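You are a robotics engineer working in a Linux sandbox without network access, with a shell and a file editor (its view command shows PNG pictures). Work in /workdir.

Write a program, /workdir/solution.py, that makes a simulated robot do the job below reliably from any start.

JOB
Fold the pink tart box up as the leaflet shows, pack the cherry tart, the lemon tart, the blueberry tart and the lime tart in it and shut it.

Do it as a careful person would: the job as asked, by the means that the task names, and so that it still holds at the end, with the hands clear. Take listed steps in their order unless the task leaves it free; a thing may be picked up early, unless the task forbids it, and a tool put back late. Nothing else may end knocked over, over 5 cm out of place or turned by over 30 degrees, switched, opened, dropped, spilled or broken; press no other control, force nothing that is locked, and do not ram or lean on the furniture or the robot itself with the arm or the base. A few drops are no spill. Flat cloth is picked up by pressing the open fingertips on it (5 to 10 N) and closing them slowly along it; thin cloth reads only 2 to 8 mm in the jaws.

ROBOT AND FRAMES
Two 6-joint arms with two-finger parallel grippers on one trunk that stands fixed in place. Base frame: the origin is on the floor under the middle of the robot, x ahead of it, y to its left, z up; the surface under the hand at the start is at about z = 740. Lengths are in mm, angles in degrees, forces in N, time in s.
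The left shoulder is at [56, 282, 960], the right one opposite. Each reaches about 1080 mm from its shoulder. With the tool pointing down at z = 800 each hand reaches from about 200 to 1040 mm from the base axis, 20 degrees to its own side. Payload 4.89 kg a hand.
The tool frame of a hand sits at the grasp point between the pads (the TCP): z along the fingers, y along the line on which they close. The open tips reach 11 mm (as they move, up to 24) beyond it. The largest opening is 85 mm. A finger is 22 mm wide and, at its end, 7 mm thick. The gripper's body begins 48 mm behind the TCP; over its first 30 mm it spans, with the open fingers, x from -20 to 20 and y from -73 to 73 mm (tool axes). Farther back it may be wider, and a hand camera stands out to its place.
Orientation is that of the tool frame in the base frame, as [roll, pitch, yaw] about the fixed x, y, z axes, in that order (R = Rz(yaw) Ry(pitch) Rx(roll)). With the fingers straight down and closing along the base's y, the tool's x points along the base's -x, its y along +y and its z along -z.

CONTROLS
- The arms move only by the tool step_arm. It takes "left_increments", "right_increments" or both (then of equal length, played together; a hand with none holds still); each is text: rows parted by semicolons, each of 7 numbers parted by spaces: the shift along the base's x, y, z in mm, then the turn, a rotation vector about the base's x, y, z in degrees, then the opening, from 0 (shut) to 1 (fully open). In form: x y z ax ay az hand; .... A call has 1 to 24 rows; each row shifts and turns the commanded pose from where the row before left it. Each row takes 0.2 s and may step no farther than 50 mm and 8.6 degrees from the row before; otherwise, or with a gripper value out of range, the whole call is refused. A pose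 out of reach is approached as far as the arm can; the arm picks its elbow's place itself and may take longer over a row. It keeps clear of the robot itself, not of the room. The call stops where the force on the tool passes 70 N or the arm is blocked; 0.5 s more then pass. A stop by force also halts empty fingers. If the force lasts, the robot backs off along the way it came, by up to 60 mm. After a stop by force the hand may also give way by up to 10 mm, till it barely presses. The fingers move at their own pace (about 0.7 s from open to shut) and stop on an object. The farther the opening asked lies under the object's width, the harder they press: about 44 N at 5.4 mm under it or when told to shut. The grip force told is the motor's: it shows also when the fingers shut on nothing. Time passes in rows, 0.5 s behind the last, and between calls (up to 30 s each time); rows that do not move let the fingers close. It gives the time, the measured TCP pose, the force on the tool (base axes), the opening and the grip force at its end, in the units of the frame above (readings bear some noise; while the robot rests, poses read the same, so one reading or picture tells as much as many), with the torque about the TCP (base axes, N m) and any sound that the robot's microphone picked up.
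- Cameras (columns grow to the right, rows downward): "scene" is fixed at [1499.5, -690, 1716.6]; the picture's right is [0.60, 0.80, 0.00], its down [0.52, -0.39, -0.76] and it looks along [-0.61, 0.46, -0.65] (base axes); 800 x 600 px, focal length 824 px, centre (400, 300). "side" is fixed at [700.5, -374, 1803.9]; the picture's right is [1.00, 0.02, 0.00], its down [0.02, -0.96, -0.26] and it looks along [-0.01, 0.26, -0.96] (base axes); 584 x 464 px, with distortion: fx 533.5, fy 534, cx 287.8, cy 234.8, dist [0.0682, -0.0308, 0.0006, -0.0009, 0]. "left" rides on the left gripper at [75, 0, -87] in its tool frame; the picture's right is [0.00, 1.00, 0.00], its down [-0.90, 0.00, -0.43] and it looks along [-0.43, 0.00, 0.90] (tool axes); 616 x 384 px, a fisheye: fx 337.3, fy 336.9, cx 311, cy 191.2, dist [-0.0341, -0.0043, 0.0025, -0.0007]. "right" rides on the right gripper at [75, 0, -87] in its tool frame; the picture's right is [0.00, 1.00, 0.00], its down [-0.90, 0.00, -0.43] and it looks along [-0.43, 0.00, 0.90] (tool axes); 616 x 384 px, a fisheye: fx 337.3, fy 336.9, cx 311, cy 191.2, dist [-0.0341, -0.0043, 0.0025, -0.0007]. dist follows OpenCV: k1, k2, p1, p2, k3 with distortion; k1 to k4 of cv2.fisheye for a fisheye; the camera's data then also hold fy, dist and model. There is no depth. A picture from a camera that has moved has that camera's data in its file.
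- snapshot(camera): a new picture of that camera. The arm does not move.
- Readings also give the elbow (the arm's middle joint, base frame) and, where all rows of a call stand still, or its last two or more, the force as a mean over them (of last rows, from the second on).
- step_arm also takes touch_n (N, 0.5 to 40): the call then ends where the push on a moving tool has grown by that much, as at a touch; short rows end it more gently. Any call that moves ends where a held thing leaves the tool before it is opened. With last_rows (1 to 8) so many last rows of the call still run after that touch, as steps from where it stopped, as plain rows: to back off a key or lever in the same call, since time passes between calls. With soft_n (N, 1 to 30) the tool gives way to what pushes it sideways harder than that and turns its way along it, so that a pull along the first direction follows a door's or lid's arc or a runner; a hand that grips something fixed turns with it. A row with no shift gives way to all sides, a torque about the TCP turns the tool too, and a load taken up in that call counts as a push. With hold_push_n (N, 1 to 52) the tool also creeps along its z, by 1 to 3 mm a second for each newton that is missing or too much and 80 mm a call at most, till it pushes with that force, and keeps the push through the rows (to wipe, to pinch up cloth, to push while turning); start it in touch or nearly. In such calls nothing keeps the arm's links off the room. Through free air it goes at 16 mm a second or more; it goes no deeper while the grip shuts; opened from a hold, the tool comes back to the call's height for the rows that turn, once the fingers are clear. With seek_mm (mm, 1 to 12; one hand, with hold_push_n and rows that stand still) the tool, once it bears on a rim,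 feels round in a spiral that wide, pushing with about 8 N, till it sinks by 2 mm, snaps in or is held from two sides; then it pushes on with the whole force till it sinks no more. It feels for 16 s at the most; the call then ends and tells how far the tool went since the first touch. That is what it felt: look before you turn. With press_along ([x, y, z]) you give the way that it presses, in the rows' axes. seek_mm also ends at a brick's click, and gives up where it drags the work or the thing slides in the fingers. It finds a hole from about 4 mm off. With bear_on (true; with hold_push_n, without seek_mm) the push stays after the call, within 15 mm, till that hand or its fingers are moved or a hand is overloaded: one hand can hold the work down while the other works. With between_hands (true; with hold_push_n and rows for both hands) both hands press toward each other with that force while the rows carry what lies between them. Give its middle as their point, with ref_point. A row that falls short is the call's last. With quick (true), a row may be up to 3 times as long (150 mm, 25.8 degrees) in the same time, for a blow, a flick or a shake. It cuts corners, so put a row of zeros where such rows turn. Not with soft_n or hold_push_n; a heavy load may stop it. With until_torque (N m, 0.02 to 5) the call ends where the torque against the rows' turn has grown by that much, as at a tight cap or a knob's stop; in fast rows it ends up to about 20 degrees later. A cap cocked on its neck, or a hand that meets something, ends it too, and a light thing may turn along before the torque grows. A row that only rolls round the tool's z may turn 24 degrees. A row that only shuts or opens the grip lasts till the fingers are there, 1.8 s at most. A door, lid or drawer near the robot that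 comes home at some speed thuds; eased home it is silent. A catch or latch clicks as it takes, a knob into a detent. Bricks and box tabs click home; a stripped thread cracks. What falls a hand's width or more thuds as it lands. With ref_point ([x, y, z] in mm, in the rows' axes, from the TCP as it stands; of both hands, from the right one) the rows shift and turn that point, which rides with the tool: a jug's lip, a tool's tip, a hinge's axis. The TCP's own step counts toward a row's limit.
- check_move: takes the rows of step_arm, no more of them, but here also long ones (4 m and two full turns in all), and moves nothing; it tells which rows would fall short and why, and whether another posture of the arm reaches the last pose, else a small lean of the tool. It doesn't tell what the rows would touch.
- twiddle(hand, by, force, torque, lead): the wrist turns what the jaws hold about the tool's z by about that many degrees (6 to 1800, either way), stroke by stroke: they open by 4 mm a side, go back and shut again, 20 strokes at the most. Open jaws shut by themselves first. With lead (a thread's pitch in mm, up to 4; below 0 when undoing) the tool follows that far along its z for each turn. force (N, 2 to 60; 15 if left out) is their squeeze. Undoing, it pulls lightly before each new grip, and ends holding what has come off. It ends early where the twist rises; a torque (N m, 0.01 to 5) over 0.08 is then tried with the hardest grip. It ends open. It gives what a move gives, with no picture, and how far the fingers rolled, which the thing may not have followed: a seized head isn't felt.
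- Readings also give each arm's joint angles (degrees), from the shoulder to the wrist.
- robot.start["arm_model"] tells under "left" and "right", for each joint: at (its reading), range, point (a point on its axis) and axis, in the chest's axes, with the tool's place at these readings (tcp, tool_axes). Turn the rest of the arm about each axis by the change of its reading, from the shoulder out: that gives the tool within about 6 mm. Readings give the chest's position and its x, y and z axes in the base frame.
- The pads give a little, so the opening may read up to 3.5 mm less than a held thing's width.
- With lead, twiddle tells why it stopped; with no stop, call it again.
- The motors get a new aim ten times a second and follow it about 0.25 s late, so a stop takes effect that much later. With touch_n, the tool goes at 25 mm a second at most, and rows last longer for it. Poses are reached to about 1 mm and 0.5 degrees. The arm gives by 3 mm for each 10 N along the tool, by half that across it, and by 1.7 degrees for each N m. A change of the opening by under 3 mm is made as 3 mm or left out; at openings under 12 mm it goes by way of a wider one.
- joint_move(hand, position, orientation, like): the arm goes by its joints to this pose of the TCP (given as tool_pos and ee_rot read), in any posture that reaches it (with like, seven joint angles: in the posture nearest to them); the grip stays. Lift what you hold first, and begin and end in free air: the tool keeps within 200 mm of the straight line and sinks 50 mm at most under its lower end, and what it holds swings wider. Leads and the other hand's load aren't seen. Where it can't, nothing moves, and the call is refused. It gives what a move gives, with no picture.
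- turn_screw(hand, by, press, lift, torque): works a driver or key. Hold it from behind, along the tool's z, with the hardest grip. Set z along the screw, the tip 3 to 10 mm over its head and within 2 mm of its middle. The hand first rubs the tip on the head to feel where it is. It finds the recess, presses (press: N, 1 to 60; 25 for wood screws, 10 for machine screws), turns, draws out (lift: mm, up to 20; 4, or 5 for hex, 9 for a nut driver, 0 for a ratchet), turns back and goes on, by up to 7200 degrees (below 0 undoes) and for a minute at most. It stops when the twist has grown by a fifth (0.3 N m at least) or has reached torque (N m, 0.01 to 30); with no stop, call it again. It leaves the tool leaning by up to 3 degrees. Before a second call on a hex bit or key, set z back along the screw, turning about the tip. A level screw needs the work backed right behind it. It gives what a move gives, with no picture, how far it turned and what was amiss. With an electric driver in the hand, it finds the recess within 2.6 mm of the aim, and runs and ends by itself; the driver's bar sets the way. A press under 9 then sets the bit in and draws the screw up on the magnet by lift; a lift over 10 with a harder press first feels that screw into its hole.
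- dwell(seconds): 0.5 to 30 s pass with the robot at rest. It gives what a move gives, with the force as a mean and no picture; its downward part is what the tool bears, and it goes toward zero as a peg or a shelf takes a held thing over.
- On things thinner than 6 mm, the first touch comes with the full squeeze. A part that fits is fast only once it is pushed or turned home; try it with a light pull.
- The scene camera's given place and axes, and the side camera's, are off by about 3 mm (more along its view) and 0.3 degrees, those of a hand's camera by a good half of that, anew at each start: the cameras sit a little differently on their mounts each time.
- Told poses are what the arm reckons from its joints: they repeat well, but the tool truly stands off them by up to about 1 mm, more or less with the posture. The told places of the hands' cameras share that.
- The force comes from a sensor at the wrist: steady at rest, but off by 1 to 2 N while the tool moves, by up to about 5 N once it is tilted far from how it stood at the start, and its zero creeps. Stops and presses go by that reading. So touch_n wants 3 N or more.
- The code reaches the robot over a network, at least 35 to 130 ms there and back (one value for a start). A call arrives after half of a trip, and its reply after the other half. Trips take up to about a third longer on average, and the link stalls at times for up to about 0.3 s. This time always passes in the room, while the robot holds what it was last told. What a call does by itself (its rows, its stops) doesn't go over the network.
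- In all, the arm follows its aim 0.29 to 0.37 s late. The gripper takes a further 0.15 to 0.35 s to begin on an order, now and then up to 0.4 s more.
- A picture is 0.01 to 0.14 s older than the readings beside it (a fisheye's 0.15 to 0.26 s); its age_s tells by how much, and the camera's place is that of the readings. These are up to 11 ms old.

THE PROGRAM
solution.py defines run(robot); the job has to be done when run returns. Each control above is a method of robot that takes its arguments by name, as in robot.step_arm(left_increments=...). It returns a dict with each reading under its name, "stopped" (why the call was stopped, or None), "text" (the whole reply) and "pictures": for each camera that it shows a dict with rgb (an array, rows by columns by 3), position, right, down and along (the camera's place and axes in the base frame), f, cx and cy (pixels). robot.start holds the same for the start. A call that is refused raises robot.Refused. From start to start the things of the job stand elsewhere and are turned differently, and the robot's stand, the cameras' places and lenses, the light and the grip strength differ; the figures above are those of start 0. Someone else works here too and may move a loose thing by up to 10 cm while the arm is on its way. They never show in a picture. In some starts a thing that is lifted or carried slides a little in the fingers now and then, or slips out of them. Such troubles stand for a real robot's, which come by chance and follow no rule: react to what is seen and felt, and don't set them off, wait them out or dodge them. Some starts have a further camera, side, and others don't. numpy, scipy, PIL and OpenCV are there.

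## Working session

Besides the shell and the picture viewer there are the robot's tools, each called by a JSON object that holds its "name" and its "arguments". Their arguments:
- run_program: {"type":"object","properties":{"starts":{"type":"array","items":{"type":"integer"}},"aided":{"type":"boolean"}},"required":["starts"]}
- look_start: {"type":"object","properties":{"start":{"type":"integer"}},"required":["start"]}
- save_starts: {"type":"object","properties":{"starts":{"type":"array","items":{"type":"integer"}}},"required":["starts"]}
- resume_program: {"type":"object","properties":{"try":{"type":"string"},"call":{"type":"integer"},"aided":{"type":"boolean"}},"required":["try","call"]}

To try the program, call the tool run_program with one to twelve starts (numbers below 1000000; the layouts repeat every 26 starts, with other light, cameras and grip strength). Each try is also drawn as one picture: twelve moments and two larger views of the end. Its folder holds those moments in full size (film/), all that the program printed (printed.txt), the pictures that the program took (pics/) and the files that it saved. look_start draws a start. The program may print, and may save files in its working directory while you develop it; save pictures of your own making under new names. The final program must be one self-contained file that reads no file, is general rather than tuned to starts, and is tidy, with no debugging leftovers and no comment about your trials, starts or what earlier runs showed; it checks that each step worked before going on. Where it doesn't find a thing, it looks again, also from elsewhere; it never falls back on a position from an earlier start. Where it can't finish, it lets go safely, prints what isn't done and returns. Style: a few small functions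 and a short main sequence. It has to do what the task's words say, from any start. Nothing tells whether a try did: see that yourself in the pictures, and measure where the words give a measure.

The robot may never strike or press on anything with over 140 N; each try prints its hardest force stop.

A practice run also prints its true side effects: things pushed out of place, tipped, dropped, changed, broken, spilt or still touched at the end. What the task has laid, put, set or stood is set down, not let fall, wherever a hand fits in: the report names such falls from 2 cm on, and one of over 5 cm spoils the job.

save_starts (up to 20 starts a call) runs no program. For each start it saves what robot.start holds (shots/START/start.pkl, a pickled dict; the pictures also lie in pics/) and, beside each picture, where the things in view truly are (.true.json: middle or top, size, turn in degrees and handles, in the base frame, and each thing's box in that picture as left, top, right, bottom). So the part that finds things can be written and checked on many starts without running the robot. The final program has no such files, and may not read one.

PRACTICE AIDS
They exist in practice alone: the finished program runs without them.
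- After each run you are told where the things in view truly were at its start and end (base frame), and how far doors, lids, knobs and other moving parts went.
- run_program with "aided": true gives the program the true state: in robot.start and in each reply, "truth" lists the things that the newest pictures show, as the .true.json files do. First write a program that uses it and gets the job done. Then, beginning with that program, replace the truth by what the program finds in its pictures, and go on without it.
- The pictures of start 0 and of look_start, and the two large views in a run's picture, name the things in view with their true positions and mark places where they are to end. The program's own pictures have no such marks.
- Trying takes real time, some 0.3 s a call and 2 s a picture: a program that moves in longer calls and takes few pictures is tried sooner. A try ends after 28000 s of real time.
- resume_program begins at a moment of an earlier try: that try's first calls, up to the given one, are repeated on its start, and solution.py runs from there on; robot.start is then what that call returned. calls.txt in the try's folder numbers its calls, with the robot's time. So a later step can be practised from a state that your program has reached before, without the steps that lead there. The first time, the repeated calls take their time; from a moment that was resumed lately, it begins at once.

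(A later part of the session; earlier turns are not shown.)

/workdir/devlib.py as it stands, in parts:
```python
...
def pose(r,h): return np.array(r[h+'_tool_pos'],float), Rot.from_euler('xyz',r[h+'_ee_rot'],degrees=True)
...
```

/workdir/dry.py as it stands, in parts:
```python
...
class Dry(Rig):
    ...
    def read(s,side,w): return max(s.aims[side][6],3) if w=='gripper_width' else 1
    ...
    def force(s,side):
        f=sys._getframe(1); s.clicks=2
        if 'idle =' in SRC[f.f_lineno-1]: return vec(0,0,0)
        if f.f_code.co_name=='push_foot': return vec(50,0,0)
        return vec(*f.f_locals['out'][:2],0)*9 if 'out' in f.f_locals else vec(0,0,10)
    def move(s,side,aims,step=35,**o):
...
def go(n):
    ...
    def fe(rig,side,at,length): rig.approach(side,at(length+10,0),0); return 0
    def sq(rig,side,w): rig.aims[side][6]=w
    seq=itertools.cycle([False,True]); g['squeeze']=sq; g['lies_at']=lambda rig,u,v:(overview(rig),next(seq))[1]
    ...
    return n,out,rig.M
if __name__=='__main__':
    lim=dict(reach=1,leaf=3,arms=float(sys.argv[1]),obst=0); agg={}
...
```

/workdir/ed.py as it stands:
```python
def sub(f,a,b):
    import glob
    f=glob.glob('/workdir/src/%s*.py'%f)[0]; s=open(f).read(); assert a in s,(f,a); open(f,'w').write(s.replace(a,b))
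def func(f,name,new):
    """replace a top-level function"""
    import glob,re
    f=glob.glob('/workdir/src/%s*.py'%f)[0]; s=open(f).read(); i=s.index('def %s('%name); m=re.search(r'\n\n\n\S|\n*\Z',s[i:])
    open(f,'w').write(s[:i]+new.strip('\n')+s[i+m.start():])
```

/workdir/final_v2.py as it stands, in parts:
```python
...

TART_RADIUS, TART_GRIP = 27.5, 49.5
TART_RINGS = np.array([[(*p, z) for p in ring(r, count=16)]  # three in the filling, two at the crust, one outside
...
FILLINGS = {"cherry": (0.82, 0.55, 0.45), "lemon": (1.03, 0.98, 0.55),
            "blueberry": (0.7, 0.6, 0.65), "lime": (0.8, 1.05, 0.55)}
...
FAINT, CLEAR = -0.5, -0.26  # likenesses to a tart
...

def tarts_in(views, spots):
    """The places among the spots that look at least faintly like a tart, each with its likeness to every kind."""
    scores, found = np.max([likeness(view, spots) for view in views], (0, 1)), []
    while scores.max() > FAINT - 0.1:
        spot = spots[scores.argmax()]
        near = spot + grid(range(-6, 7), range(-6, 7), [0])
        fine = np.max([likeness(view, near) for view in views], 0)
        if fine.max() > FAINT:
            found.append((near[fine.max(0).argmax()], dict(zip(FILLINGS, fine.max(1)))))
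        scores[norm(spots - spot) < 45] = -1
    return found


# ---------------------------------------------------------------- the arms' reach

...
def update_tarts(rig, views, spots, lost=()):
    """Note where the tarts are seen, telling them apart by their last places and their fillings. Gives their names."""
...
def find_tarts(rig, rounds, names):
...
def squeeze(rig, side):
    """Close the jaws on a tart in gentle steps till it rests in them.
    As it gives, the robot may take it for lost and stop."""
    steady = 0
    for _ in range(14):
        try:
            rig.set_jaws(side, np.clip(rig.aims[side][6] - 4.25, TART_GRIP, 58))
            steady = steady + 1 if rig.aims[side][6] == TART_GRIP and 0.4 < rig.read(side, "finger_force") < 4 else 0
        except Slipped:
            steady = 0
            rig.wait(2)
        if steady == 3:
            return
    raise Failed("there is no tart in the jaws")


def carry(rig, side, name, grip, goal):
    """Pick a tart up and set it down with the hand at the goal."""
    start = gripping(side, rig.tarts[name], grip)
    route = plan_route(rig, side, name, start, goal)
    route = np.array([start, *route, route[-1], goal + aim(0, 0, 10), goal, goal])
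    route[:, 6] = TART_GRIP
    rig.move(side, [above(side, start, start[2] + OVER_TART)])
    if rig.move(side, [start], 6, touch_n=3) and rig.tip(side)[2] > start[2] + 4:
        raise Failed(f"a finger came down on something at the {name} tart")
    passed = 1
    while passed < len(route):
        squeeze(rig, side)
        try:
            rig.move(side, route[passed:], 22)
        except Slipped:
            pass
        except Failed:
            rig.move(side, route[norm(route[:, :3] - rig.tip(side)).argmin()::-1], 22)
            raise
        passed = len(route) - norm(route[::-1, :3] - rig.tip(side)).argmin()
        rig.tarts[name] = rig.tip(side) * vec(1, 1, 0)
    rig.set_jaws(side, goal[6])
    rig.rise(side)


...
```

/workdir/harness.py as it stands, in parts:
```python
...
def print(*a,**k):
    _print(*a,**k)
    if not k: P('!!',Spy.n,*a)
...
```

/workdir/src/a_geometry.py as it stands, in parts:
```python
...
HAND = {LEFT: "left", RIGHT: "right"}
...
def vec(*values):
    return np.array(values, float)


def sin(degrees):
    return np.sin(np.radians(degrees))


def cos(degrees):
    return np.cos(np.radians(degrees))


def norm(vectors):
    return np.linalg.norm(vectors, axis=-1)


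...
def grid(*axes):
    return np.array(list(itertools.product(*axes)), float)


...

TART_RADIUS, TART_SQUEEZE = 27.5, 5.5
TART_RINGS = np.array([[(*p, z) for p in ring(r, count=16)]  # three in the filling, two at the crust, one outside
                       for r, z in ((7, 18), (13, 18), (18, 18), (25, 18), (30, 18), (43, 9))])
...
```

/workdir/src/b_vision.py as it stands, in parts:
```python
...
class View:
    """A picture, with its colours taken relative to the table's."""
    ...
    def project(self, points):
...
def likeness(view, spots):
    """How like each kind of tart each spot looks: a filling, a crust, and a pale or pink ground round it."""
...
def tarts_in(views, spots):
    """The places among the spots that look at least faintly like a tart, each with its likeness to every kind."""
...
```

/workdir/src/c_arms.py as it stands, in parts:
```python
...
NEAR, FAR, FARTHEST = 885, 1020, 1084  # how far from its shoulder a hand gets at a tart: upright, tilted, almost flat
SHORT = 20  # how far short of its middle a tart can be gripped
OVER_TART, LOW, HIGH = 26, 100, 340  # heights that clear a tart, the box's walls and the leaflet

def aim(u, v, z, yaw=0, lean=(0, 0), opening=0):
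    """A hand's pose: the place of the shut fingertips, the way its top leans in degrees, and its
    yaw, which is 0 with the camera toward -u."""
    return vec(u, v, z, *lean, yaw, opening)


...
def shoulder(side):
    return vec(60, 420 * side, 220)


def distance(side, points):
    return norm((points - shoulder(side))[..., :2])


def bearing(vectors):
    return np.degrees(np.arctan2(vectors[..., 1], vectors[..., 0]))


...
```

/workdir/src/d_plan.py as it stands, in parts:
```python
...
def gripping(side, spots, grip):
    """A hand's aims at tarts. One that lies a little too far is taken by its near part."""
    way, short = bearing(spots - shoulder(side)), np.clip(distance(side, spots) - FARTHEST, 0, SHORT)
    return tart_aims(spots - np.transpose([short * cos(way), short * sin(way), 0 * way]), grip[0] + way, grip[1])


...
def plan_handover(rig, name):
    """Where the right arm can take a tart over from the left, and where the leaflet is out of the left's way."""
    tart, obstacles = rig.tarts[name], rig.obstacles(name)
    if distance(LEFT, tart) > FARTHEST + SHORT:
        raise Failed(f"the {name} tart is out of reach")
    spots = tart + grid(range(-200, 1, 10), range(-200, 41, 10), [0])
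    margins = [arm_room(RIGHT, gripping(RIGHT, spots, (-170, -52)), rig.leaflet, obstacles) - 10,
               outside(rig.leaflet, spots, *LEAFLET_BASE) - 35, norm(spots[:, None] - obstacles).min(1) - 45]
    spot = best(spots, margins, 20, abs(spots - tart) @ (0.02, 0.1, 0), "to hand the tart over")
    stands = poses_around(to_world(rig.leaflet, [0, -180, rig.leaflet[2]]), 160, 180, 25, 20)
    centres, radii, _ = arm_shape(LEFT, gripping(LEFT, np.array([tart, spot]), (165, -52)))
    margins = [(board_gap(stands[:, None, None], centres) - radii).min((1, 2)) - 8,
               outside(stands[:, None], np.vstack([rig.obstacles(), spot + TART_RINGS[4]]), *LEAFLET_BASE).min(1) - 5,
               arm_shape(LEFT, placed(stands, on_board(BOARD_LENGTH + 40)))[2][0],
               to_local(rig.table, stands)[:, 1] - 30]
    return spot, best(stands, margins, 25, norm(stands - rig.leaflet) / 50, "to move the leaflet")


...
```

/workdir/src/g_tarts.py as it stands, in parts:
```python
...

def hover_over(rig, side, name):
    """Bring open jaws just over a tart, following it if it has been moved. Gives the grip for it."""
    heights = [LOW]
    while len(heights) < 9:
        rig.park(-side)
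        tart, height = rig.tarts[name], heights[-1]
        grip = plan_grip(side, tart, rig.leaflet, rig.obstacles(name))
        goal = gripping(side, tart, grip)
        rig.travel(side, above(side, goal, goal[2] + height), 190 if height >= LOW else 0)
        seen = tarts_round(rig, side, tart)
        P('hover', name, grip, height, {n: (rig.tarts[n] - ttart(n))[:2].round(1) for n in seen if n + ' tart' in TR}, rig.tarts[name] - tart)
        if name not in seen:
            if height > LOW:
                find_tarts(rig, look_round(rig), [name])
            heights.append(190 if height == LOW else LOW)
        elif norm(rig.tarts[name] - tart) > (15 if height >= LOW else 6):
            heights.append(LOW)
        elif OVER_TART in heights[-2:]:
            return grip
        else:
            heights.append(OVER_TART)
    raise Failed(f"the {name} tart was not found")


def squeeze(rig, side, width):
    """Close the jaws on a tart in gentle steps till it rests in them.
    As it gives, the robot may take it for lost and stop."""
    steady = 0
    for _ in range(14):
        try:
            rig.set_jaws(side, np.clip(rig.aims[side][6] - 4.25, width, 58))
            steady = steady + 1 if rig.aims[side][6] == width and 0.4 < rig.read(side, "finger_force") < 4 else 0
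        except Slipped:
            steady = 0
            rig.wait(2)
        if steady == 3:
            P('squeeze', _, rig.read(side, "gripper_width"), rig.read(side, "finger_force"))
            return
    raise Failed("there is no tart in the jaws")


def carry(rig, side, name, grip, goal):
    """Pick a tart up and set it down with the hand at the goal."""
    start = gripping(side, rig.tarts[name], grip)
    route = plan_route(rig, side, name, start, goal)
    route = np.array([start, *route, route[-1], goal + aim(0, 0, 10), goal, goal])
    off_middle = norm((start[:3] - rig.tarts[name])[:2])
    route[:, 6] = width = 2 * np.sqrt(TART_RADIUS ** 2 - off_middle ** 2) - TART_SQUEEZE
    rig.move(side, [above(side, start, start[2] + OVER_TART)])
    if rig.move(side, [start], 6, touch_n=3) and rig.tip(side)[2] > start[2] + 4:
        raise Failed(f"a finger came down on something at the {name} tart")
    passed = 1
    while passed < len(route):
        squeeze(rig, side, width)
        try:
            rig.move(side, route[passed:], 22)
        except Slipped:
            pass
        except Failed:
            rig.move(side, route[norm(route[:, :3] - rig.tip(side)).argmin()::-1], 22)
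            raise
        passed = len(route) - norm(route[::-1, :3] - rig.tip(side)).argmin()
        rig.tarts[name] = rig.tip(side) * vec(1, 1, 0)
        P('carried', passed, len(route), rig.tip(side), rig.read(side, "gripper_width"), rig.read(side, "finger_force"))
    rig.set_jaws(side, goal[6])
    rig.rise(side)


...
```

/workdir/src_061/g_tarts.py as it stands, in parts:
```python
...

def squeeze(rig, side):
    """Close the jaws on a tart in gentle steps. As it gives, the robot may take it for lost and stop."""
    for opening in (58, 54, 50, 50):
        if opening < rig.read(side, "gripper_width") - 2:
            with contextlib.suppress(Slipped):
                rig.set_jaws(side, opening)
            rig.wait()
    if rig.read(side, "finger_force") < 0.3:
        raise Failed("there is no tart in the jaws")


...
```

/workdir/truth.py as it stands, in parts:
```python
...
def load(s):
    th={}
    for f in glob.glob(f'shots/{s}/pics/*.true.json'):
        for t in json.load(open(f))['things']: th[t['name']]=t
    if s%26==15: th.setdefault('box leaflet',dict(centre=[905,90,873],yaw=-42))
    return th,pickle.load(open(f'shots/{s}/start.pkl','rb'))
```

```bash
cd /workdir && python3 - <<'E'
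from ed import *
sub('a','TART_RADIUS, TART_SQUEEZE = 27.5, 5.5','TART_RADIUS, TART_GRIP = 27.5, 49.5')
sub('c','SHORT = 20  # how far short of its middle a tart can be gripped\n','BEYOND = 22  # how much farther its fingertips still get on the crust\n')
sub('d','''    """A hand's aims at tarts. One that lies a little too far is taken by its near part."""
    way, short = bearing(spots - shoulder(side)), np.clip(distance(side, spots) - FARTHEST, 0, SHORT)''','''    """A hand's aims at tarts. They fall short of those that lie a little too far."""
    way, short = bearing(spots - shoulder(side)), np.clip(distance(side, spots) - FARTHEST, 0, BEYOND)''')
sub('d','FARTHEST + SHORT','FARTHEST + BEYOND')
sub('g','def squeeze(rig, side, width):','def squeeze(rig, side):')
sub('g','- 4.25, width, 58','- 4.25, TART_GRIP, 58')
sub('g','[6] == width and','[6] == TART_GRIP and')
sub('g','''    off_middle = norm((start[:3] - rig.tarts[name])[:2])
    route[:, 6] = width = 2 * np.sqrt(TART_RADIUS ** 2 - off_middle ** 2) - TART_SQUEEZE
''','''    route[:, 6] = TART_GRIP
''')
sub('g','squeeze(rig, side, width)','squeeze(rig, side)')
sub('g','''        elif OVER_TART in heights[-2:]:
            return grip
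        else:
            heights.append(OVER_TART)
''','''        elif OVER_TART not in heights[-2:]:
            heights.append(OVER_TART)
        elif distance(side, rig.tarts[name]) > FARTHEST:
            coax(rig, side, gripping(side, rig.tarts[name], (grip[0], -55)))
            heights.append(LOW)
        else:
            return grip
''')
sub('g','''def hover_over(''','''def coax(rig, side, pose):
    """Draw a tart that lies just too far for a grip nearer, with shut fingertips resting lightly on its crust."""
    way = bearing(pose[:3] - shoulder(side))
    at = lambda out, z: aim(*pose[:2] + out * vec(cos(way), sin(way)), z, pose[5], pose[3:5])
    rig.move(side, [at(0, 42)] * 4 + [at(6, 36)] * 3, 10)
    idle = rig.force(side)
    for z in range(30, 22, -1):
        rig.move(side, [at(6, z)] * 3)
        if (rig.force(side) - idle)[2] > 2.5:
            break
    rig.move(side, [at(-24, z), at(-24, z), at(-24, 42)], 3)


def hover_over(''')
s=open('dry.py').read()
s=s.replace("def sq(rig,side,w): rig.aims[side][6]=w","""def sq(rig,side): rig.aims[side][6]=TART_GRIP
    def cx(rig,side,pose,real=g.setdefault('_coax',coax)):
        real(rig,side,pose); nm=min(rig.tarts,key=lambda k:norm(rig.tarts[k]-pose[:3])); d=(rig.tarts[nm]-shoulder(side))*vec(1,1,0); out.append(f'coax {HAND[side]} {norm(d):.0f}'); rig.tarts[nm]=rig.tarts[nm]-28*d/norm(d)
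    g['coax']=cx""")
open('dry.py','w').write(s)
E
Q="'all stage_tarts'" ./R 087_start106 5 6; OMP_NUM_THREADS=1 python3 dry.py 5 '[2,25,0,5]'
```

```text
087_start106 call 104
2 coax right 1102
25 coax right 1092
```

{"name": "resume_program", "arguments": {"try": "087_start106", "call": 104, "aided": true}}

```text
start 106: the program ran to its end; ended at 376 s after 97 calls; force stops 0; side effects: none; picture: runs/090_start106/film.png
truly, at the start (base frame, mm): pink tart box middle [592.0, 70.0, 741.0], turned -107.0 degrees; cherry tart middle [319.0, -51.0, 750.0], turned -27.0 degrees; pink tart box inside top [593.0, 69.0, 743.0], turned -107.0 degrees; lemon tart middle [338.0, 148.0, 750.0], turned 166.0 degrees; blueberry tart middle [1049.0, 67.0, 750.0], turned 10.0 degrees; lime tart middle [955.0, -98.0, 750.0], turned 75.0 degrees; box leaflet middle [717.0, 309.0, 873.0], turned -5.0 degrees; pink tart box left side middle [623.0, 172.0, 741.0], turned to -0.0 degrees (shut 90.0, open 0.0); pink tart box right side middle [560.0, -33.0, 741.0], turned to -0.0 degrees (shut 90.0, open 0.0); pink tart box left back ear middle [730.0, 139.0, 741.0], turned to 0.0 degrees (shut 90.0, open 0.0); pink tart box left front ear middle [516.0, 205.0, 741.0], turned to -0.0 degrees (shut 90.0, open 0.0); pink tart box right back ear middle [666.0, -66.0, 741.0], turned to 0.0 degrees (shut 90.0, open 0.0); pink tart box right front ear middle [452.0, 1.0, 741.0], turned to -0.0 degrees (shut 90.0, open 0.0); pink tart box left lid wing middle [833.0, 96.0, 741.0], turned to 0.0 degrees (shut 90.0, open 0.0); pink tart box right lid wing middle [775.0, -89.0, 741.0], turned to 0.0 degrees (shut 90.0, open 0.0); pink tart box back wall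 middle [699.0, 36.0, 741.0], turned to -0.0 degrees (shut 90.0, open 0.0)
truly, at the end (base frame, mm): pink tart box middle [534.0, -69.0, 742.0], turned -98.0 degrees; cherry tart middle [377.0, 233.0, 750.0], turned -17.0 degrees; pink tart box inside top [536.0, -69.0, 743.0], turned -98.0 degrees; lemon tart middle [307.0, 164.0, 750.0], turned 168.0 degrees; blueberry tart middle [555.0, 141.0, 750.0], turned 34.0 degrees; lime tart middle [458.0, 153.0, 750.0], turned 111.0 degrees; pink tart box left side middle [549.0, 38.0, 742.0], turned to 0.0 degrees (shut 90.0, open 0.0); pink tart box left front ear middle [438.0, 53.0, 742.0], turned to 0.1 degrees (shut 90.0, open 0.0); pink tart box left back ear middle [660.0, 22.0, 742.0], turned to 0.1 degrees (shut 90.0, open 0.0); box leaflet middle [717.0, 309.0, 873.0], turned -5.0 degrees; pink tart box front wall middle [423.0, -53.0, 742.0], turned to 0.0 degrees (shut 90.0, open 0.0); pink tart box wall top middle [394.0, -49.0, 742.0], turned to -0.0 degrees (shut 90.0, open 0.0); pink tart box back wall middle [645.0, -84.0, 741.0], turned to -0.0 degrees (shut 90.0, open 0.0); pink tart box inner wall middle [366.0, -45.0, 742.0], turned to 0.0 degrees (shut 90.0, open 0.0); pink tart box left lid wing middle [768.0, -4.0, 742.0], turned to 0.0 degrees (shut 90.0, open 0.0); pink tart box right side middle [522.0, -156.0, 766.0], turned to 74.4 degrees (shut 90.0, open 0.0)
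truly, parts that move: pink tart box left side turns from 90 (shut) to 0 (open) degrees: -0 at the start, -0 to -0 on the way, 0 at the end; pink tart box right side turns from 90 (shut) to 0 (open) degrees: -0 at the start, -0 to 74.4 on the way, 74.4 at the end; pink tart box left back ear turns from 90 (shut) to 0 (open) degrees: 0 at the start, 0 to 0.1 on the way, 0.1 at the end; pink tart box left front ear turns from 90 (shut) to 0 (open) degrees: -0 at the start, -0 to 0.1 on the way, 0.1 at the end; pink tart box right back ear turns from 90 (shut) to 0 (open) degrees: 0 at the start, -5.7 to 0 on the way, -5.7 at the end; pink tart box right front ear turns from 90 (shut) to 0 (open) degrees: -0 at the start, -5.8 to -0 on the way, -5.8 at the end; pink tart box left lid wing turns from 90 (shut) to 0 (open) degrees: 0 at the start, 0 to 0 on the way, 0 at the end; pink tart box right lid wing turns from 90 (shut) to 0 (open) degrees: 0 at the start, 0 to 0 on the way, 0 at the end
```

```bash
cd /workdir && ./L 80 '^hold\|^edge\|^confirm'
```

```text
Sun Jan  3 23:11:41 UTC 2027
/workdir/runs/090_start106
hover lime (0 15) 100 lim:(-0.1 -2.7) (-2 5 0)
hover lime (0 15) 26 lim:(-0.1 -2.7) (0 0 0)
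squeeze 5 50 1.8
carried 35 35 (456.5 151.4 4.03) 50 1.4
hover blueberry (-175 -52) 100 blu:(0.8 -2.1) (2 -3 0)
hover blueberry (-175 -52) 26 blu:(-1.2 -0.1) (-2 2 0)
134 coax r[1037.8 62.3 35.6] w0/35.4 F[-1 -1 1]
135 coax r[1037.9 62.4 29.8] w0/35.1 F[-1 -0 2]
136 coax r[1037.8 62.3 28.9] w0/35.5 F[-1 -1 2]
137 coax r[1037.8 62.2 28.4] w0/34.3 F[-1 -0 3]
138 coax r[1037.7 62.4 28.0] w0/34.6 F[-2 -1 4]
139 coax r[1010.7 49.1 41.4] w0/34.8 F[-1 -0 1]
hover blueberry (-175 -52) 100 blu:(-0.2 -3.1) (-3 -4 0)
144 coax r[1038.7 60.6 36.0] w0/34.9 F[-1 -0 1]
145 coax r[1038.9 60.8 29.9] w0/35.3 F[-1 -0 2]
146 coax r[1038.8 60.7 29.4] w0/35.3 F[-1 -0 3]
147 coax r[1038.6 60.7 28.4] w0/33.6 F[-1 -1 3]
148 coax r[1038.8 60.6 27.7] w0/34.6 F[-0 -0 4]
149 coax r[1011.7 47.4 41.6] w0/35.5 F[-1 0 1]
hover blueberry (-175 -52) 100 blu:(30.8 11.9) (4 2 0)
hover blueberry (-175 -52) 26  (0 0 0)
hover blueberry (-175 -52) 100 blu:(0.8 -2.1) (-30 -14 0)
hover blueberry (-165 -52) 100 blu:(-0.2 -3.1) (-1 -1 0)
hover blueberry (-165 -52) 26 blu:(-1.2 -2.1) (-1 1 0)
squeeze 4 50 2
176 carry r[974.3 28.3 9.5] w50/1.5 F[-1 -0 2] stopped in row 10 (right hand): the held thing left the tool; the commanded pose is now the measured one
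carried 35 35 (974.3 28.28 9.46) 49.5 1.5
hover blueberry (0 35) 100 blu:(-0.7 -1.7) (1 0 0)
hover blueberry (0 35) 26 blu:(2.3 0.3) (3 2 0)
squeeze 4 50.5 2.3
carried 35 35 (555.7 141.6 7.59) 50.5 1.4
== 5 stage_tarts from 104 t=375  rbe=-6 rfe=-6 rs=74
calls 201
```

```bash
cd /workdir && cat > t19.py <<'E'
import pickle,sys,glob,numpy as np,cv2
TR={}; P=lambda *a,**k:0
exec(''.join(open(f).read() for f in sorted(glob.glob('src/*.py'))))
pics=pickle.load(open(glob.glob('runs/%s*'%sys.argv[1])[0]+'/pics.pkl','rb'))
out=[]
for n,cam,fn,p,tr in pics:
    if int(sys.argv[2])<=n<=int(sys.argv[3]):
        v=View(p); t=vec(*tr[sys.argv[4]+' tart']['centre'][:2],0)
        f=tarts_in([v],t+grid(*[range(-135,135,5)]*2,[0]))
        print(n,cam,tr[sys.argv[4]+' tart']['centre'],[((a-t)[:2],round(max(k.values()),2)) for a,k in f], likeness(v,t+grid(range(-4,5),range(-4,5),[0])).max().round(2))
        im=p['rgb'][...,::-1].copy()
        for x,y in zip(*v.project(t+TART_RINGS[4])): cv2.circle(im,(int(x),int(y)),1,(255,0,0),-1)
        out.append(im)
while len(out)%2: out.append(0*out[0])
cv2.imwrite('v.png',np.vstack([np.hstack(out[i:i+2]) for i in range(0,len(out),2)]))
E
python3 t19.py 090 140 160 blueberry
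```

```text
143 right [1045.0, 66.0, 750.0] [(array([ 1., -5.]), np.float64(-0.13)), (array([129.,  20.]), np.float64(-0.49)), (array([124., -83.]), np.float64(-0.46)), (array([  93., -131.]), np.float64(-0.45))] -0.13
153 right [1018.0, 53.0, 750.0] [(array([ 1., -5.]), np.float64(-0.15)), (array([ 120., -119.]), np.float64(-0.44)), (array([130.,   0.]), np.float64(-0.46)), (array([129., -45.]), np.float64(-0.49))] -0.15
156 right [1018.0, 53.0, 750.0] [(array([ 0., -4.]), np.float64(-0.32)), (array([ 115., -116.]), np.float64(-0.47))] -0.32
160 right [1018.0, 53.0, 750.0] [(array([ 2., -4.]), np.float64(-0.12)), (array([ 120., -119.]), np.float64(-0.5))] -0.12
```

View /workdir/v.png

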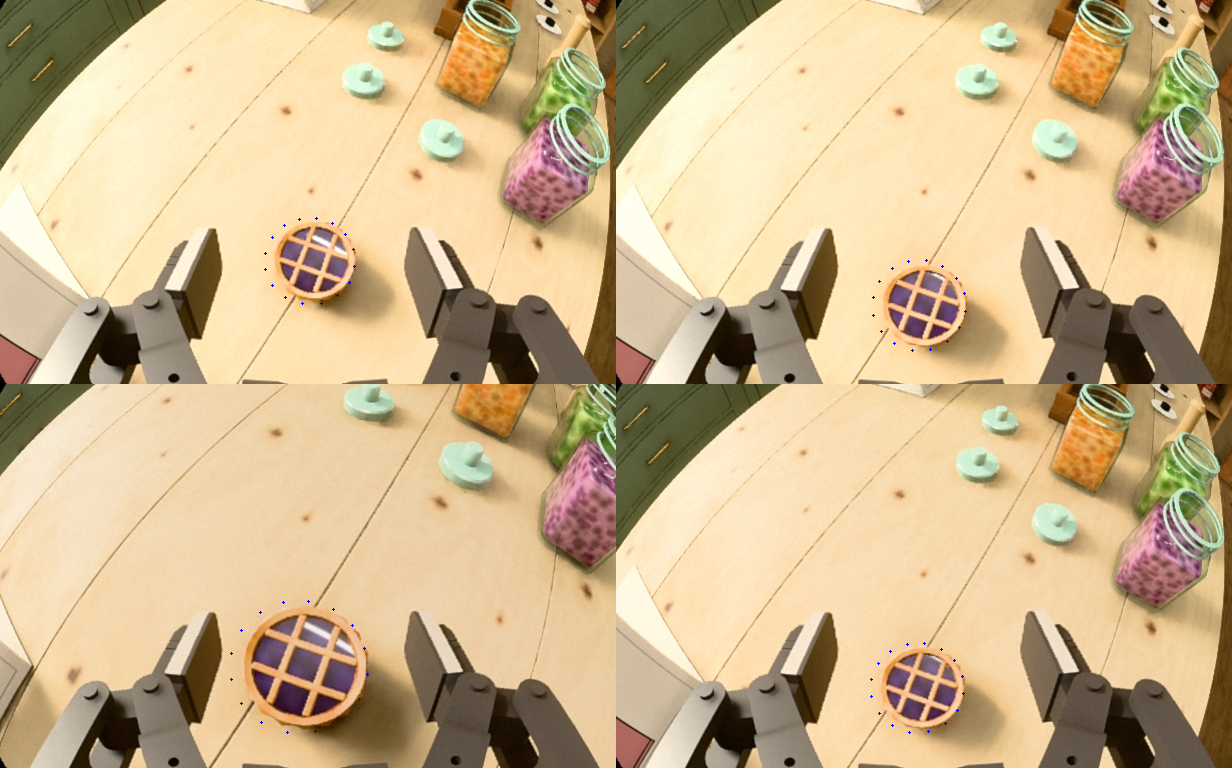

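```bash
cd /workdir && cat > t20.py <<'E'
import pickle,sys,glob,numpy as np,cv2
TR={}; P=lambda *a,**k:0
exec(''.join(open(f).read() for f in sorted(glob.glob('src/*.py'))))
d=glob.glob('runs/090*')[0]
pics=pickle.load(open(d+'/pics.pkl','rb'))
for n,cam,fn,p,tr in pics:
    if n==153:
        v=View(p); t=vec(*tr['blueberry tart']['centre'][:2],0)
        np.set_printoptions(linewidth=200,precision=2,suppress=True)
        print(likeness(v,t+vec(1,-5,0)+grid(range(-5,6),range(-5,6),[0])).max(0).reshape(11,11))
        print(likeness(v,t+vec(31,9,0)+grid(range(-10,11,2),range(-10,11,2),[0])).max(0).reshape(11,11))
        for o in grid(range(5),range(5),[0]):
            f=tarts_in([v],t+o+grid(*[range(-60,60,5)]*2,[0]))
            print(o[:2],[((a-t)[:2],float(round(max(k.values()),2))) for a,k in f])
E
python3 t20.py
```

```text
[[-0.71 -0.61 -0.61 -0.66 -0.63 -0.66 -0.74 -0.76 -0.68 -0.6  -0.63]
 [-0.68 -0.58 -0.52 -0.55 -0.59 -0.62 -0.67 -0.77 -0.66 -0.54 -0.52]
 [-0.53 -0.48 -0.44 -0.47 -0.53 -0.54 -0.54 -0.63 -0.61 -0.48 -0.52]
 [-0.46 -0.39 -0.39 -0.43 -0.45 -0.37 -0.31 -0.45 -0.5  -0.4  -0.46]
 [-0.57 -0.43 -0.39 -0.39 -0.33 -0.18 -0.17 -0.29 -0.4  -0.38 -0.43]
 [-0.62 -0.49 -0.41 -0.36 -0.2  -0.15 -0.17 -0.44 -0.47 -0.49 -0.57]
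 [-0.63 -0.58 -0.52 -0.43 -0.29 -0.16 -0.15 -0.48 -0.53 -0.55 -0.7 ]
 [-0.77 -0.67 -0.63 -0.6  -0.42 -0.19 -0.15 -0.39 -0.56 -0.6  -0.63]
 [-0.8  -0.74 -0.74 -0.64 -0.52 -0.32 -0.3  -0.39 -0.52 -0.52 -0.55]
 [-0.73 -0.74 -0.7  -0.64 -0.62 -0.58 -0.51 -0.56 -0.63 -0.54 -0.54]
 [-0.73 -0.75 -0.66 -0.68 -0.66 -0.65 -0.62 -0.67 -0.69 -0.58 -0.6 ]]
[[-0.98 -0.9  -0.81 -0.79 -0.87 -0.9  -0.74 -0.72 -0.87 -0.86 -0.84]
 [-0.88 -0.87 -0.77 -0.72 -0.84 -0.92 -0.9  -0.71 -0.72 -0.85 -0.91]
 [-0.9  -0.95 -0.79 -0.7  -0.81 -0.9  -0.88 -0.77 -0.72 -0.79 -0.85]
 [-0.81 -0.87 -0.85 -0.7  -0.83 -0.87 -0.81 -0.71 -0.6  -0.71 -0.76]
 [-0.69 -0.61 -0.7  -0.64 -0.65 -0.85 -0.88 -0.8  -0.64 -0.65 -0.64]
 [-0.72 -0.67 -0.71 -0.67 -0.64 -0.53 -0.63 -0.68 -0.65 -0.72 -0.75]
 [-0.6  -0.66 -0.69 -0.75 -0.71 -0.52 -0.55 -0.67 -0.71 -0.68 -0.74]
 [-0.56 -0.73 -0.76 -0.77 -0.7  -0.61 -0.74 -0.87 -0.84 -0.76 -0.67]
 [-0.6  -0.68 -0.83 -0.89 -0.81 -0.67 -0.8  -0.9  -0.84 -0.68 -0.62]
 [-0.76 -0.74 -0.78 -0.78 -0.73 -0.63 -0.75 -0.85 -0.82 -0.64 -0.67]
 [-0.77 -0.71 -0.71 -0.77 -0.72 -0.58 -0.65 -0.78 -0.77 -0.69 -0.68]]
[0. 0.] [(array([ 1., -5.]), -0.15)]
[0. 1.] [(array([ 1., -5.]), -0.15)]
[0. 2.] [(array([ 1., -5.]), -0.15)]
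[0. 3.] [(array([ 1., -5.]), -0.15)]
[0. 4.] [(array([ 1., -5.]), -0.15)]
[1. 0.] [(array([ 1., -5.]), -0.15)]
[1. 1.] [(array([ 1., -5.]), -0.15)]
[1. 2.] [(array([ 1., -5.]), -0.15)]
[1. 3.] [(array([ 1., -5.]), -0.15)]
[1. 4.] [(array([ 1., -5.]), -0.15)]
[2. 0.] [(array([ 1., -5.]), -0.15)]
[2. 1.] [(array([ 1., -5.]), -0.15)]
[2. 2.] [(array([  2., -34.]), -0.4)]
[2. 3.] [(array([ 1., -5.]), -0.15)]
[2. 4.] [(array([ 1., -5.]), -0.15)]
[3. 0.] [(array([ 1., -5.]), -0.15)]
[3. 1.] [(array([ 1., -5.]), -0.15)]
[3. 2.] [(array([ 1., -5.]), -0.15)]
[3. 3.] [(array([  2., -34.]), -0.4), (array([32., 10.]), -0.47)]
[3. 4.] [(array([ -1., -17.]), -0.39)]
[4. 0.] [(array([ 1., -5.]), -0.15)]
[4. 1.] [(array([ 1., -5.]), -0.15)]
[4. 2.] [(array([ 1., -5.]), -0.15)]
[4. 3.] [(array([ -1., -17.]), -0.39)]
[4. 4.] [(array([ 1., -5.]), -0.15)]
```

```bash
cd /workdir; cat tt3.py; echo ------; cat tt4.py; ls runs/*/pics.pkl | wc -l; git -C /workdir status 2>/dev/null | head -2; grep -n "def coax" src/*.py
```

```text
import pickle,glob,sys
exec(''.join(open(f).read() for f in sorted(glob.glob('src/[a-f]*.py'))))
if len(sys.argv)>1: exec(open(sys.argv[1]).read())
L=pickle.load(open('layouts.pkl','rb')); runs={}
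for f in sorted(glob.glob('runs/0[5-9]*/pics.pkl')):
    PI=pickle.load(open(f,'rb'))
    if PI and PI[0][0]<8 and PI[3][2]=='look_round': runs[int(f.split('start')[1].split('/')[0])]=[p for p in PI if p[2] in('look_round','tarts_round')]
err=[];far={};near={};false=[];nf=[];wrong=[]
G=grid(range(-8,9,2),range(-8,9,2),[0])
for s,PI in runs.items():
    tb,b,l,T=L[s%26]
    V=[View(p[3]) for p in PI[:2]]
    spots=to_world(tb,grid(range(20,1000,6),range(20,620,6),[0])); spots=spots[(np.minimum(distance(LEFT,spots),distance(RIGHT,spots))<FAR+60)&(outside(l,spots,(-210,0),(210,500))>10)]
    for n,t in T.items():
        k=np.max([likeness(v,t+G) for v in V],(0,2)); far.setdefault(n,[]).append((round(float(k.max()),2),s))
        if list(FILLINGS)[k.argmax()]!=n and k.max()>FAINT: wrong.append((s,n))
    for p,k in tarts_in(V,spots[np.min([norm(spots-t) for t in T.values()],0)>50]): false.append((round(float(max(k.values())),2),s,*map(int,p[:2])))
    for p in [p for p in PI if p[2]=='tarts_round'][::2]:
        v=View(p[3]); TT={n:vec(*p[4][n+' tart']['centre'][:2],0) for n in T if n+' tart' in p[4]}
        c=p[3]; g=np.array(c['position'])+np.array(c['along'])*(c['position'][2]-750)/max(-c['along'][2],.5); g[2]=0
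        n=min(TT,key=lambda n:norm(TT[n]-g)); near.setdefault(n,[]).append((round(float(likeness(v,TT[n]+G).max()),2),s,p[0]))
        GG=grid(range(-10,11),range(-10,11),[0]); k=likeness(v,TT[n]+GG).max(0); err.append(norm(GG[k.argmax()]))
        sp=TT[n]+grid(*[range(-135,135,5)]*2,[0]); sp=sp[np.min([norm(sp-t) for t in TT.values()],0)>50]; nf.append((round(float(likeness(v,sp).max()),2),s,p[0]))
print(len(runs),'runs')
for n in far: print(n[:3],'far',*np.percentile([x[0] for x in far[n]],(0,5,20,50)).round(2),'near',*np.percentile([x[0] for x in near[n]],(0,3,6,20,50)).round(2))
print('false',*[x[:2] for x in sorted(false)[::-1][:4]],'near',*sorted(nf)[::-1][:3],'wrong',len(wrong),'err',np.percentile(err,(50,90,97)).round(1))
------
import pickle,glob,sys,types,time
exec(''.join(open(f).read() for f in sorted(glob.glob('src/[a-f]*.py'))))
L=pickle.load(open('layouts.pkl','rb')); runs={}
for f in sorted(glob.glob('runs/0[5-9]*/pics.pkl')):
    PI=pickle.load(open(f,'rb'))
    if PI and PI[0][0]<8 and PI[3][2]=='look_round' and PI[3][4]: runs[int(f.split('start')[1].split('/')[0])]=PI
N=0;miss=[];packed=[];empty=[];mv=[0,0,0];out=[]
for s,PI in runs.items():
    tb,b,l,T=L[s%26]; V=[]
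    for p in PI[3:11]:
        if p[2]!='look_round': break
        V.append(View(p[3]))
    rig=types.SimpleNamespace(table=tb,leaflet=l,tarts=dict.fromkeys(FILLINGS),packed=[])
    try: find_tarts(rig,[V[:k] for k in (2,5,8) if k<=len(V)]+[V+[View(PI[0][3])]],list(T)); e={n[:3]:round(norm(rig.tarts[n]-T[n])) for n in T}; out.append((s,max(e.values())))
    except Failed: out.append((s,'more',len(V)))
    for p in PI:
        TT={n:vec(*p[4][n+' tart']['centre']) for n in T if n+' tart' in p[4]}
        if p[2]=='tarts_round' and len(TT)==4:
            v=View(p[3]); c=p[3]; g=np.array(c['position'])+np.array(c['along'])*(c['position'][2]-750)/max(-c['along'][2],.5)
            rig.packed=[t*vec(1,1,0) for t in TT.values() if t[2]>752]; TT={n:t*vec(1,1,0) for n,t in TT.items() if t[2]<752}
            if not TT: continue
            n=min(TT,key=lambda n:norm(TT[n]-g)); rig.tarts=dict(TT); N+=1
            seen=update_tarts(rig,[v],TT[n]+grid(*[range(-135,135,5)]*2,[0]))
            if n not in seen or any(norm(rig.tarts[k]-TT[k])>14 for k in seen): miss.append((s,p[0],n[:3],n in seen,{k[:3]:round(norm(rig.tarts[k]-TT[k])) for k in seen}))
            a=np.random.rand()*360; rig.tarts=dict(TT); rig.tarts[n]=TT[n]+80*vec(cos(a),sin(a),0)
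            seen=update_tarts(rig,[v],rig.tarts[n]+grid(*[range(-135,135,5)]*2,[0])); mv[0 if n not in seen else 1 if norm(rig.tarts[n]-TT[n])<14 else 2]+=1
        if p[2]=='overview' and p[4].get('back wall',{}).get('now',0)>20 and p[4].get('lid',{}).get('now',0)<20:
            v=View(p[3]); B=vec(*p[4]['box']['centre'][:2],p[4]['box']['yaw']+90)
            for n,(u,w) in {"cherry": (-31, -33), "lemon": (35, -33), "blueberry": (35, 33), "lime": (-31, 33)}.items():
                (packed if norm((TT[n]-to_world(B,[u,w,0]))[:2])<12 else empty).append(likeness(v,to_world(B,vec(u,w,3)+grid(*[range(-10,11,2)]*2,[0]))).max())
print(out); print(N,miss); print('moved: unseen,right,wrong',mv); print('packed',np.percentile(packed,(0,2,5,50)).round(2),'empty',np.percentile(empty,(50,95,98,100)).round(2))
97
src/g_tarts.py:5:def coax(rig, side, pose):
```

```bash
cd /workdir && cat > tt5.py <<'E'
import pickle,glob,sys,types,time,collections
from multiprocessing import Pool
exec(''.join(open(f).read() for f in sorted(glob.glob('src/[a-f]*.py'))))
_v2={}; s_=open('final_v2.py').read(); exec(s_[s_.index('def tarts_in'):s_.index("# ---------------------------------------------------------------- the arms' reach")].replace('def tarts_in','def old'))
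def new(views, spots):
    kinds_at = lambda places: np.max([likeness(view, places) for view in views], 0)
    likely = spots[np.argsort(-kinds_at(spots).max(0))[:len(spots) // 30]]
    spots = np.unique((likely[:, None] + grid(range(-3, 4), range(-3, 4), [0])).reshape(-1, 3), axis=0)
    kinds, found = kinds_at(spots), []
    while kinds.max() > FAINT:
        index = kinds.max(0).argmax()
        found.append((spots[index], dict(zip(FILLINGS, kinds[:, index]))))
        kinds[:, norm(spots - spots[index]) < 45] = -1
    return found
L=pickle.load(open('layouts.pkl','rb'))
def go(f):
    cv2.setNumThreads(1)
    PI=pickle.load(open(f,'rb')); C=collections.Counter(); notes=[]
    if not(PI and PI[0][0]<8 and PI[3][2]=='look_round' and PI[3][4]): return C,notes
    s=int(f.split('start')[1].split('/')[0]); tb,b,l,T=L[s%26]; V=[]; rng=np.random.default_rng(s)
    for p in PI[3:11]:
        if p[2]!='look_round': break
        V.append(View(p[3]))
    off=vec(*rng.uniform(-3,3,2),0)
    for fn in (old,new):
        globals()['tarts_in']=fn; t0=time.process_time()
        rig=types.SimpleNamespace(table=tb+off,leaflet=l,tarts=dict.fromkeys(FILLINGS),packed=[])
        try:
            find_tarts(rig,[V[:k] for k in (2,5,8) if k<=len(V)],list(T)); e=max(norm(rig.tarts[n]-T[n]) for n in T); e2=max(min(norm(rig.tarts[n]-t) for t in T.values()) for n in T)
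            r='ok' if e<14 else 'swapped' if e2<14 else 'wrong'
        except Failed: r='more'
        C[fn.__name__,'survey',r]+=1; C[fn.__name__,'survey','cpu']+=time.process_time()-t0
        if r!='ok': notes.append((fn.__name__,s,r))
    for p in PI:
        TT={n:vec(*p[4][n+' tart']['centre']) for n in T if n+' tart' in p[4]}
        if p[2]=='tarts_round' and len(TT)==4:
            v=View(p[3]); c=p[3]; g=np.array(c['position'])+np.array(c['along'])*(c['position'][2]-750)/max(-c['along'][2],.5)
            rig.packed=[t*vec(1,1,0) for t in TT.values() if t[2]>752]; TT={n:t*vec(1,1,0) for n,t in TT.items() if t[2]<752}
            if not TT: continue
            n=min(TT,key=lambda n:norm(TT[n]-g))
            for d in (4,rng.uniform(20,90)):
                a=rng.uniform(0,360)
                for fn in (old,new):
                    globals()['tarts_in']=fn; rig.tarts=dict(TT); rig.tarts[n]=TT[n]+d*vec(cos(a),sin(a),0)
                    seen=update_tarts(rig,[v],rig.tarts[n]+grid(*[range(-135,135,5)]*2,[0])); e=norm(rig.tarts[n]-TT[n])
                    C[fn.__name__,'still' if d==4 else 'moved','unseen' if n not in seen else 'ok' if e<6 else 'rough' if e<14 else 'wrong']+=1
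                    if any(norm(rig.tarts[k]-TT[k])>14 for k in seen-{n}): C[fn.__name__,'still' if d==4 else 'moved','other wrong']+=1
    return C,notes
if __name__=='__main__':
    fs={f.split('start')[1]:f for f in sorted(glob.glob('runs/0[5-9]*/pics.pkl'),key=lambda f:__import__('os').path.getsize(f))}
    C=collections.Counter(); N=[]
    for c,n in Pool(2).map(go,fs.values(),1): C+=c; N+=n
    for k in sorted(C,key=lambda k:k[1:]+k[:1]): print(k,round(C[k],1))
    print(N)
E
OMP_NUM_THREADS=1 timeout 560 python3 tt5.py
```

```text
multiprocessing.pool.RemoteTraceback: 
"""
Traceback (most recent call last):
  File "/workdir/tt5.py", line 19, in go
    if not(PI and PI[0][0]<8 and PI[3][2]=='look_round' and PI[3][4]): return C,notes
                                 ~~^^^
IndexError: list index out of range
"""

The above exception was the direct cause of the following exception:

Traceback (most recent call last):
  File "/workdir/tt5.py", line 52, in <module>
    for c,n in Pool(2).map(go,fs.values(),1): C+=c; N+=n
               ~~~~~~~~~~~^^^^^^^^^^^^^^^^^^
IndexError: list index out of range
```

```bash
cd /workdir && sed -i "s/if not(PI and PI\[0\]/if not(len(PI)>4 and PI[0]/" tt5.py && time OMP_NUM_THREADS=1 timeout 570 python3 tt5.py
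```

```text
('new', 'moved', 'ok') 119
('old', 'moved', 'ok') 118
('new', 'moved', 'other wrong') 2
('old', 'moved', 'other wrong') 2
('new', 'moved', 'rough') 3
('old', 'moved', 'rough') 3
('new', 'moved', 'unseen') 17
('old', 'moved', 'unseen') 18
('new', 'moved', 'wrong') 1
('old', 'moved', 'wrong') 1
('new', 'still', 'ok') 134
('old', 'still', 'ok') 131
('new', 'still', 'other wrong') 1
('old', 'still', 'other wrong') 1
('new', 'still', 'rough') 4
('old', 'still', 'rough') 5
('new', 'still', 'unseen') 1
('old', 'still', 'unseen') 3
('new', 'still', 'wrong') 1
('old', 'still', 'wrong') 1
('new', 'survey', 'cpu') 62.8
('old', 'survey', 'cpu') 31.7
('new', 'survey', 'ok') 14
('old', 'survey', 'ok') 14
[]
real	1m26.749s
user	2m30.522s
sys	0m11.412s
```

```bash
cd /workdir && python3 - <<'E'
from ed import *
func('b','tarts_in','''
def tarts_in(views, spots):
    """The places near the spots that look at least faintly like a tart, each with its likeness to every kind."""
    kinds_at = lambda places: np.max([likeness(view, places) for view in views], 0)
    likely = spots[np.argsort(-kinds_at(spots).max(0))[:len(spots) // 30]]
    places = np.unique((likely[:, None] + grid(range(-3, 4), range(-3, 4), [0])).reshape(-1, 3), axis=0)
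    kinds, found = kinds_at(places), []
    while kinds.max() > FAINT:
        index = kinds.max(0).argmax()
        found.append((places[index], dict(zip(FILLINGS, kinds[:, index]))))
        kinds[:, norm(places - places[index]) < 45] = -1
    return found
''')
E
sed -i 's/range(-60,60,5)/range(-135,135,5)/' t20.py; python3 t20.py | tail -25 | cut -c1-60 | awk '{$1="";$2="";print}' | sort | uniq -c; Q="'all'" ./R - 0 6
```

```text
     25   [(array([ 1., -5.]), -0.15), (array([ 120., -119.]),
```

{"name": "run_program", "arguments": {"starts": [51,28], "aided": true}}

```text
start 51: the program ran to its end; ended at 550 s after 268 calls; force stops 0; side effects: none; picture: runs/091_start51/film.png
truly, at the start (base frame, mm): pink tart box middle [629.0, -74.0, 741.0], turned -90.0 degrees; cherry tart middle [255.0, -212.0, 750.0], turned 10.0 degrees; pink tart box inside top [630.0, -74.0, 743.0], turned -90.0 degrees; lemon tart middle [335.0, -135.0, 750.0], turned -87.0 degrees; blueberry tart middle [1014.0, -170.0, 750.0], turned -161.0 degrees; lime tart middle [1034.0, 74.0, 750.0], turned -77.0 degrees; box leaflet middle [726.0, 170.0, 873.0], turned -2.0 degrees; pink tart box left front ear middle [516.0, 33.0, 741.0], turned to -0.0 degrees (shut 90.0, open 0.0); pink tart box left side middle [628.0, 33.0, 741.0], turned to -0.0 degrees (shut 90.0, open 0.0); pink tart box front wall middle [516.0, -74.0, 741.0], turned to -0.0 degrees (shut 90.0, open 0.0); pink tart box wall top middle [487.0, -74.0, 741.0], turned to -0.0 degrees (shut 90.0, open 0.0); pink tart box left back ear middle [740.0, 33.0, 741.0], turned to 0.0 degrees (shut 90.0, open 0.0); pink tart box inner wall middle [459.0, -74.0, 741.0], turned to -0.0 degrees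 (shut 90.0, open 0.0); pink tart box back wall middle [741.0, -74.0, 741.0], turned to -0.0 degrees (shut 90.0, open 0.0); pink tart box right side middle [629.0, -181.0, 741.0], turned to -0.0 degrees (shut 90.0, open 0.0); pink tart box right back ear middle [741.0, -181.0, 741.0], turned to 0.0 degrees (shut 90.0, open 0.0)
truly, at the end (base frame, mm): pink tart box middle [521.0, -156.0, 742.0], turned -102.0 degrees; cherry tart middle [425.0, 110.0, 750.0], turned 18.0 degrees; pink tart box inside top [522.0, -156.0, 743.0], turned -102.0 degrees; lemon tart middle [332.0, 100.0, 750.0], turned -71.0 degrees; blueberry tart middle [432.0, 197.0, 750.0], turned -116.0 degrees; lime tart middle [341.0, 188.0, 750.0], turned -42.0 degrees; pink tart box left front ear middle [433.0, -28.0, 742.0], turned to 0.1 degrees (shut 90.0, open 0.0); pink tart box inner wall middle [355.0, -121.0, 742.0], turned to 0.0 degrees (shut 90.0, open 0.0); pink tart box wall top middle [382.0, -127.0, 742.0], turned to 0.0 degrees (shut 90.0, open 0.0); pink tart box left side middle [543.0, -51.0, 742.0], turned to -0.0 degrees (shut 90.0, open 0.0); pink tart box front wall middle [411.0, -133.0, 742.0], turned to 0.0 degrees (shut 90.0, open 0.0); box leaflet middle [732.0, 183.0, 873.0], turned -5.0 degrees; pink tart box right front ear middle [392.0, -222.0, 765.0], turned to -6.0 degrees (shut 90.0, open 0.0); pink tart box left back ear middle [652.0, -74.0, 742.0], turned to -0.0 degrees (shut 90.0, open 0.0)
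truly, parts that move: pink tart box left front ear turns from 90 (shut) to 0 (open) degrees: -0 at the start, -0 to 0.1 on the way, 0.1 at the end; pink tart box left side turns from 90 (shut) to 0 (open) degrees: -0 at the start, -0 to -0 on the way, -0 at the end; pink tart box front wall turns from 90 (shut) to 0 (open) degrees: -0 at the start, -0 to -0 on the way, 0 at the end; pink tart box wall top turns from 90 (shut) to 0 (open) degrees: -0 at the start, -0 to -0 on the way, 0 at the end; pink tart box left back ear turns from 90 (shut) to 0 (open) degrees: 0 at the start, 0 to 0 on the way, -0 at the end; pink tart box inner wall turns from 90 (shut) to 0 (open) degrees: -0 at the start, -0 to -0 on the way, 0 at the end; pink tart box back wall turns from 90 (shut) to 0 (open) degrees: -0 at the start, -0 to -0 on the way, 0 at the end; pink tart box right side turns from 90 (shut) to 0 (open) degrees: -0 at the start, -0 to 143.6 on the way, 74.3 at the end
stage_tarts: a finger came down on something at the lime tart

start 28: the program ran to its end; ended at 371 s after 192 calls; force stops 0; side effects: none; picture: runs/091_start28/film.png
truly, at the start (base frame, mm): pink tart box middle [592.0, 70.0, 741.0], turned -107.0 degrees; cherry tart middle [319.0, -51.0, 750.0], turned -27.0 degrees; pink tart box inside top [593.0, 69.0, 743.0], turned -107.0 degrees; lemon tart middle [338.0, 148.0, 750.0], turned 166.0 degrees; blueberry tart middle [1049.0, 67.0, 750.0], turned 10.0 degrees; lime tart middle [955.0, -98.0, 750.0], turned 75.0 degrees; pink tart box left front ear middle [516.0, 205.0, 741.0], turned to -0.0 degrees (shut 90.0, open 0.0); box leaflet middle [717.0, 309.0, 873.0], turned -5.0 degrees; pink tart box wall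 top middle [457.0, 112.0, 741.0], turned to -0.0 degrees (shut 90.0, open 0.0); pink tart box left side middle [623.0, 172.0, 741.0], turned to -0.0 degrees (shut 90.0, open 0.0); pink tart box inner wall middle [430.0, 120.0, 741.0], turned to -0.0 degrees (shut 90.0, open 0.0); pink tart box front wall middle [484.0, 103.0, 741.0], turned to -0.0 degrees (shut 90.0, open 0.0); pink tart box right back ear middle [666.0, -66.0, 741.0], turned to 0.0 degrees (shut 90.0, open 0.0); pink tart box right side middle [560.0, -33.0, 741.0], turned to -0.0 degrees (shut 90.0, open 0.0); pink tart box right lid wing middle [775.0, -89.0, 741.0], turned to 0.0 degrees (shut 90.0, open 0.0); pink tart box right front ear middle [452.0, 1.0, 741.0], turned to -0.0 degrees (shut 90.0, open 0.0)
truly, at the end (base frame, mm): pink tart box middle [533.0, -66.0, 742.0], turned -97.0 degrees; cherry tart middle [374.0, 232.0, 750.0], turned -17.0 degrees; pink tart box inside top [534.0, -66.0, 743.0], turned -97.0 degrees; lemon tart middle [315.0, 173.0, 750.0], turned 169.0 degrees; blueberry tart middle [554.0, 143.0, 750.0], turned 33.0 degrees; lime tart middle [456.0, 153.0, 750.0], turned 112.0 degrees; pink tart box left side middle [546.0, 41.0, 742.0], turned to 0.0 degrees (shut 90.0, open 0.0); pink tart box left front ear middle [435.0, 55.0, 742.0], turned to 0.1 degrees (shut 90.0, open 0.0); pink tart box left back ear middle [657.0, 26.0, 742.0], turned to 0.2 degrees (shut 90.0, open 0.0); box leaflet middle [717.0, 309.0, 873.0], turned -5.0 degrees; pink tart box front wall middle [421.0, -51.0, 742.0], turned to 0.0 degrees (shut 90.0, open 0.0); pink tart box back wall middle [644.0, -80.0, 742.0], turned to -0.0 degrees (shut 90.0, open 0.0); pink tart box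 wall top middle [393.0, -48.0, 742.0], turned to 0.0 degrees (shut 90.0, open 0.0); pink tart box inner wall middle [364.0, -44.0, 742.0], turned to -0.0 degrees (shut 90.0, open 0.0); pink tart box left lid wing middle [766.0, 1.0, 742.0], turned to 0.0 degrees (shut 90.0, open 0.0); pink tart box right side middle [521.0, -153.0, 766.0], turned to 74.6 degrees (shut 90.0, open 0.0)
truly, parts that move: pink tart box left front ear turns from 90 (shut) to 0 (open) degrees: -0 at the start, -0 to 0.1 on the way, 0.1 at the end; pink tart box wall top turns from 90 (shut) to 0 (open) degrees: -0 at the start, -0 to -0 on the way, 0 at the end; pink tart box left side turns from 90 (shut) to 0 (open) degrees: -0 at the start, -0 to -0 on the way, 0 at the end; pink tart box inner wall turns from 90 (shut) to 0 (open) degrees: -0 at the start, -0 to -0 on the way, -0 at the end; pink tart box front wall turns from 90 (shut) to 0 (open) degrees: -0 at the start, -0 to -0 on the way, 0 at the end; pink tart box right back ear turns from 90 (shut) to 0 (open) degrees: 0 at the start, -18.9 to 0 on the way, -6.1 at the end; pink tart box right side turns from 90 (shut) to 0 (open) degrees: -0 at the start, -0 to 143.6 on the way, 74.6 at the end; pink tart box right lid wing turns from 90 (shut) to 0 (open) degrees: 0 at the start, 0 to 0 on the way, 0 at the end
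```

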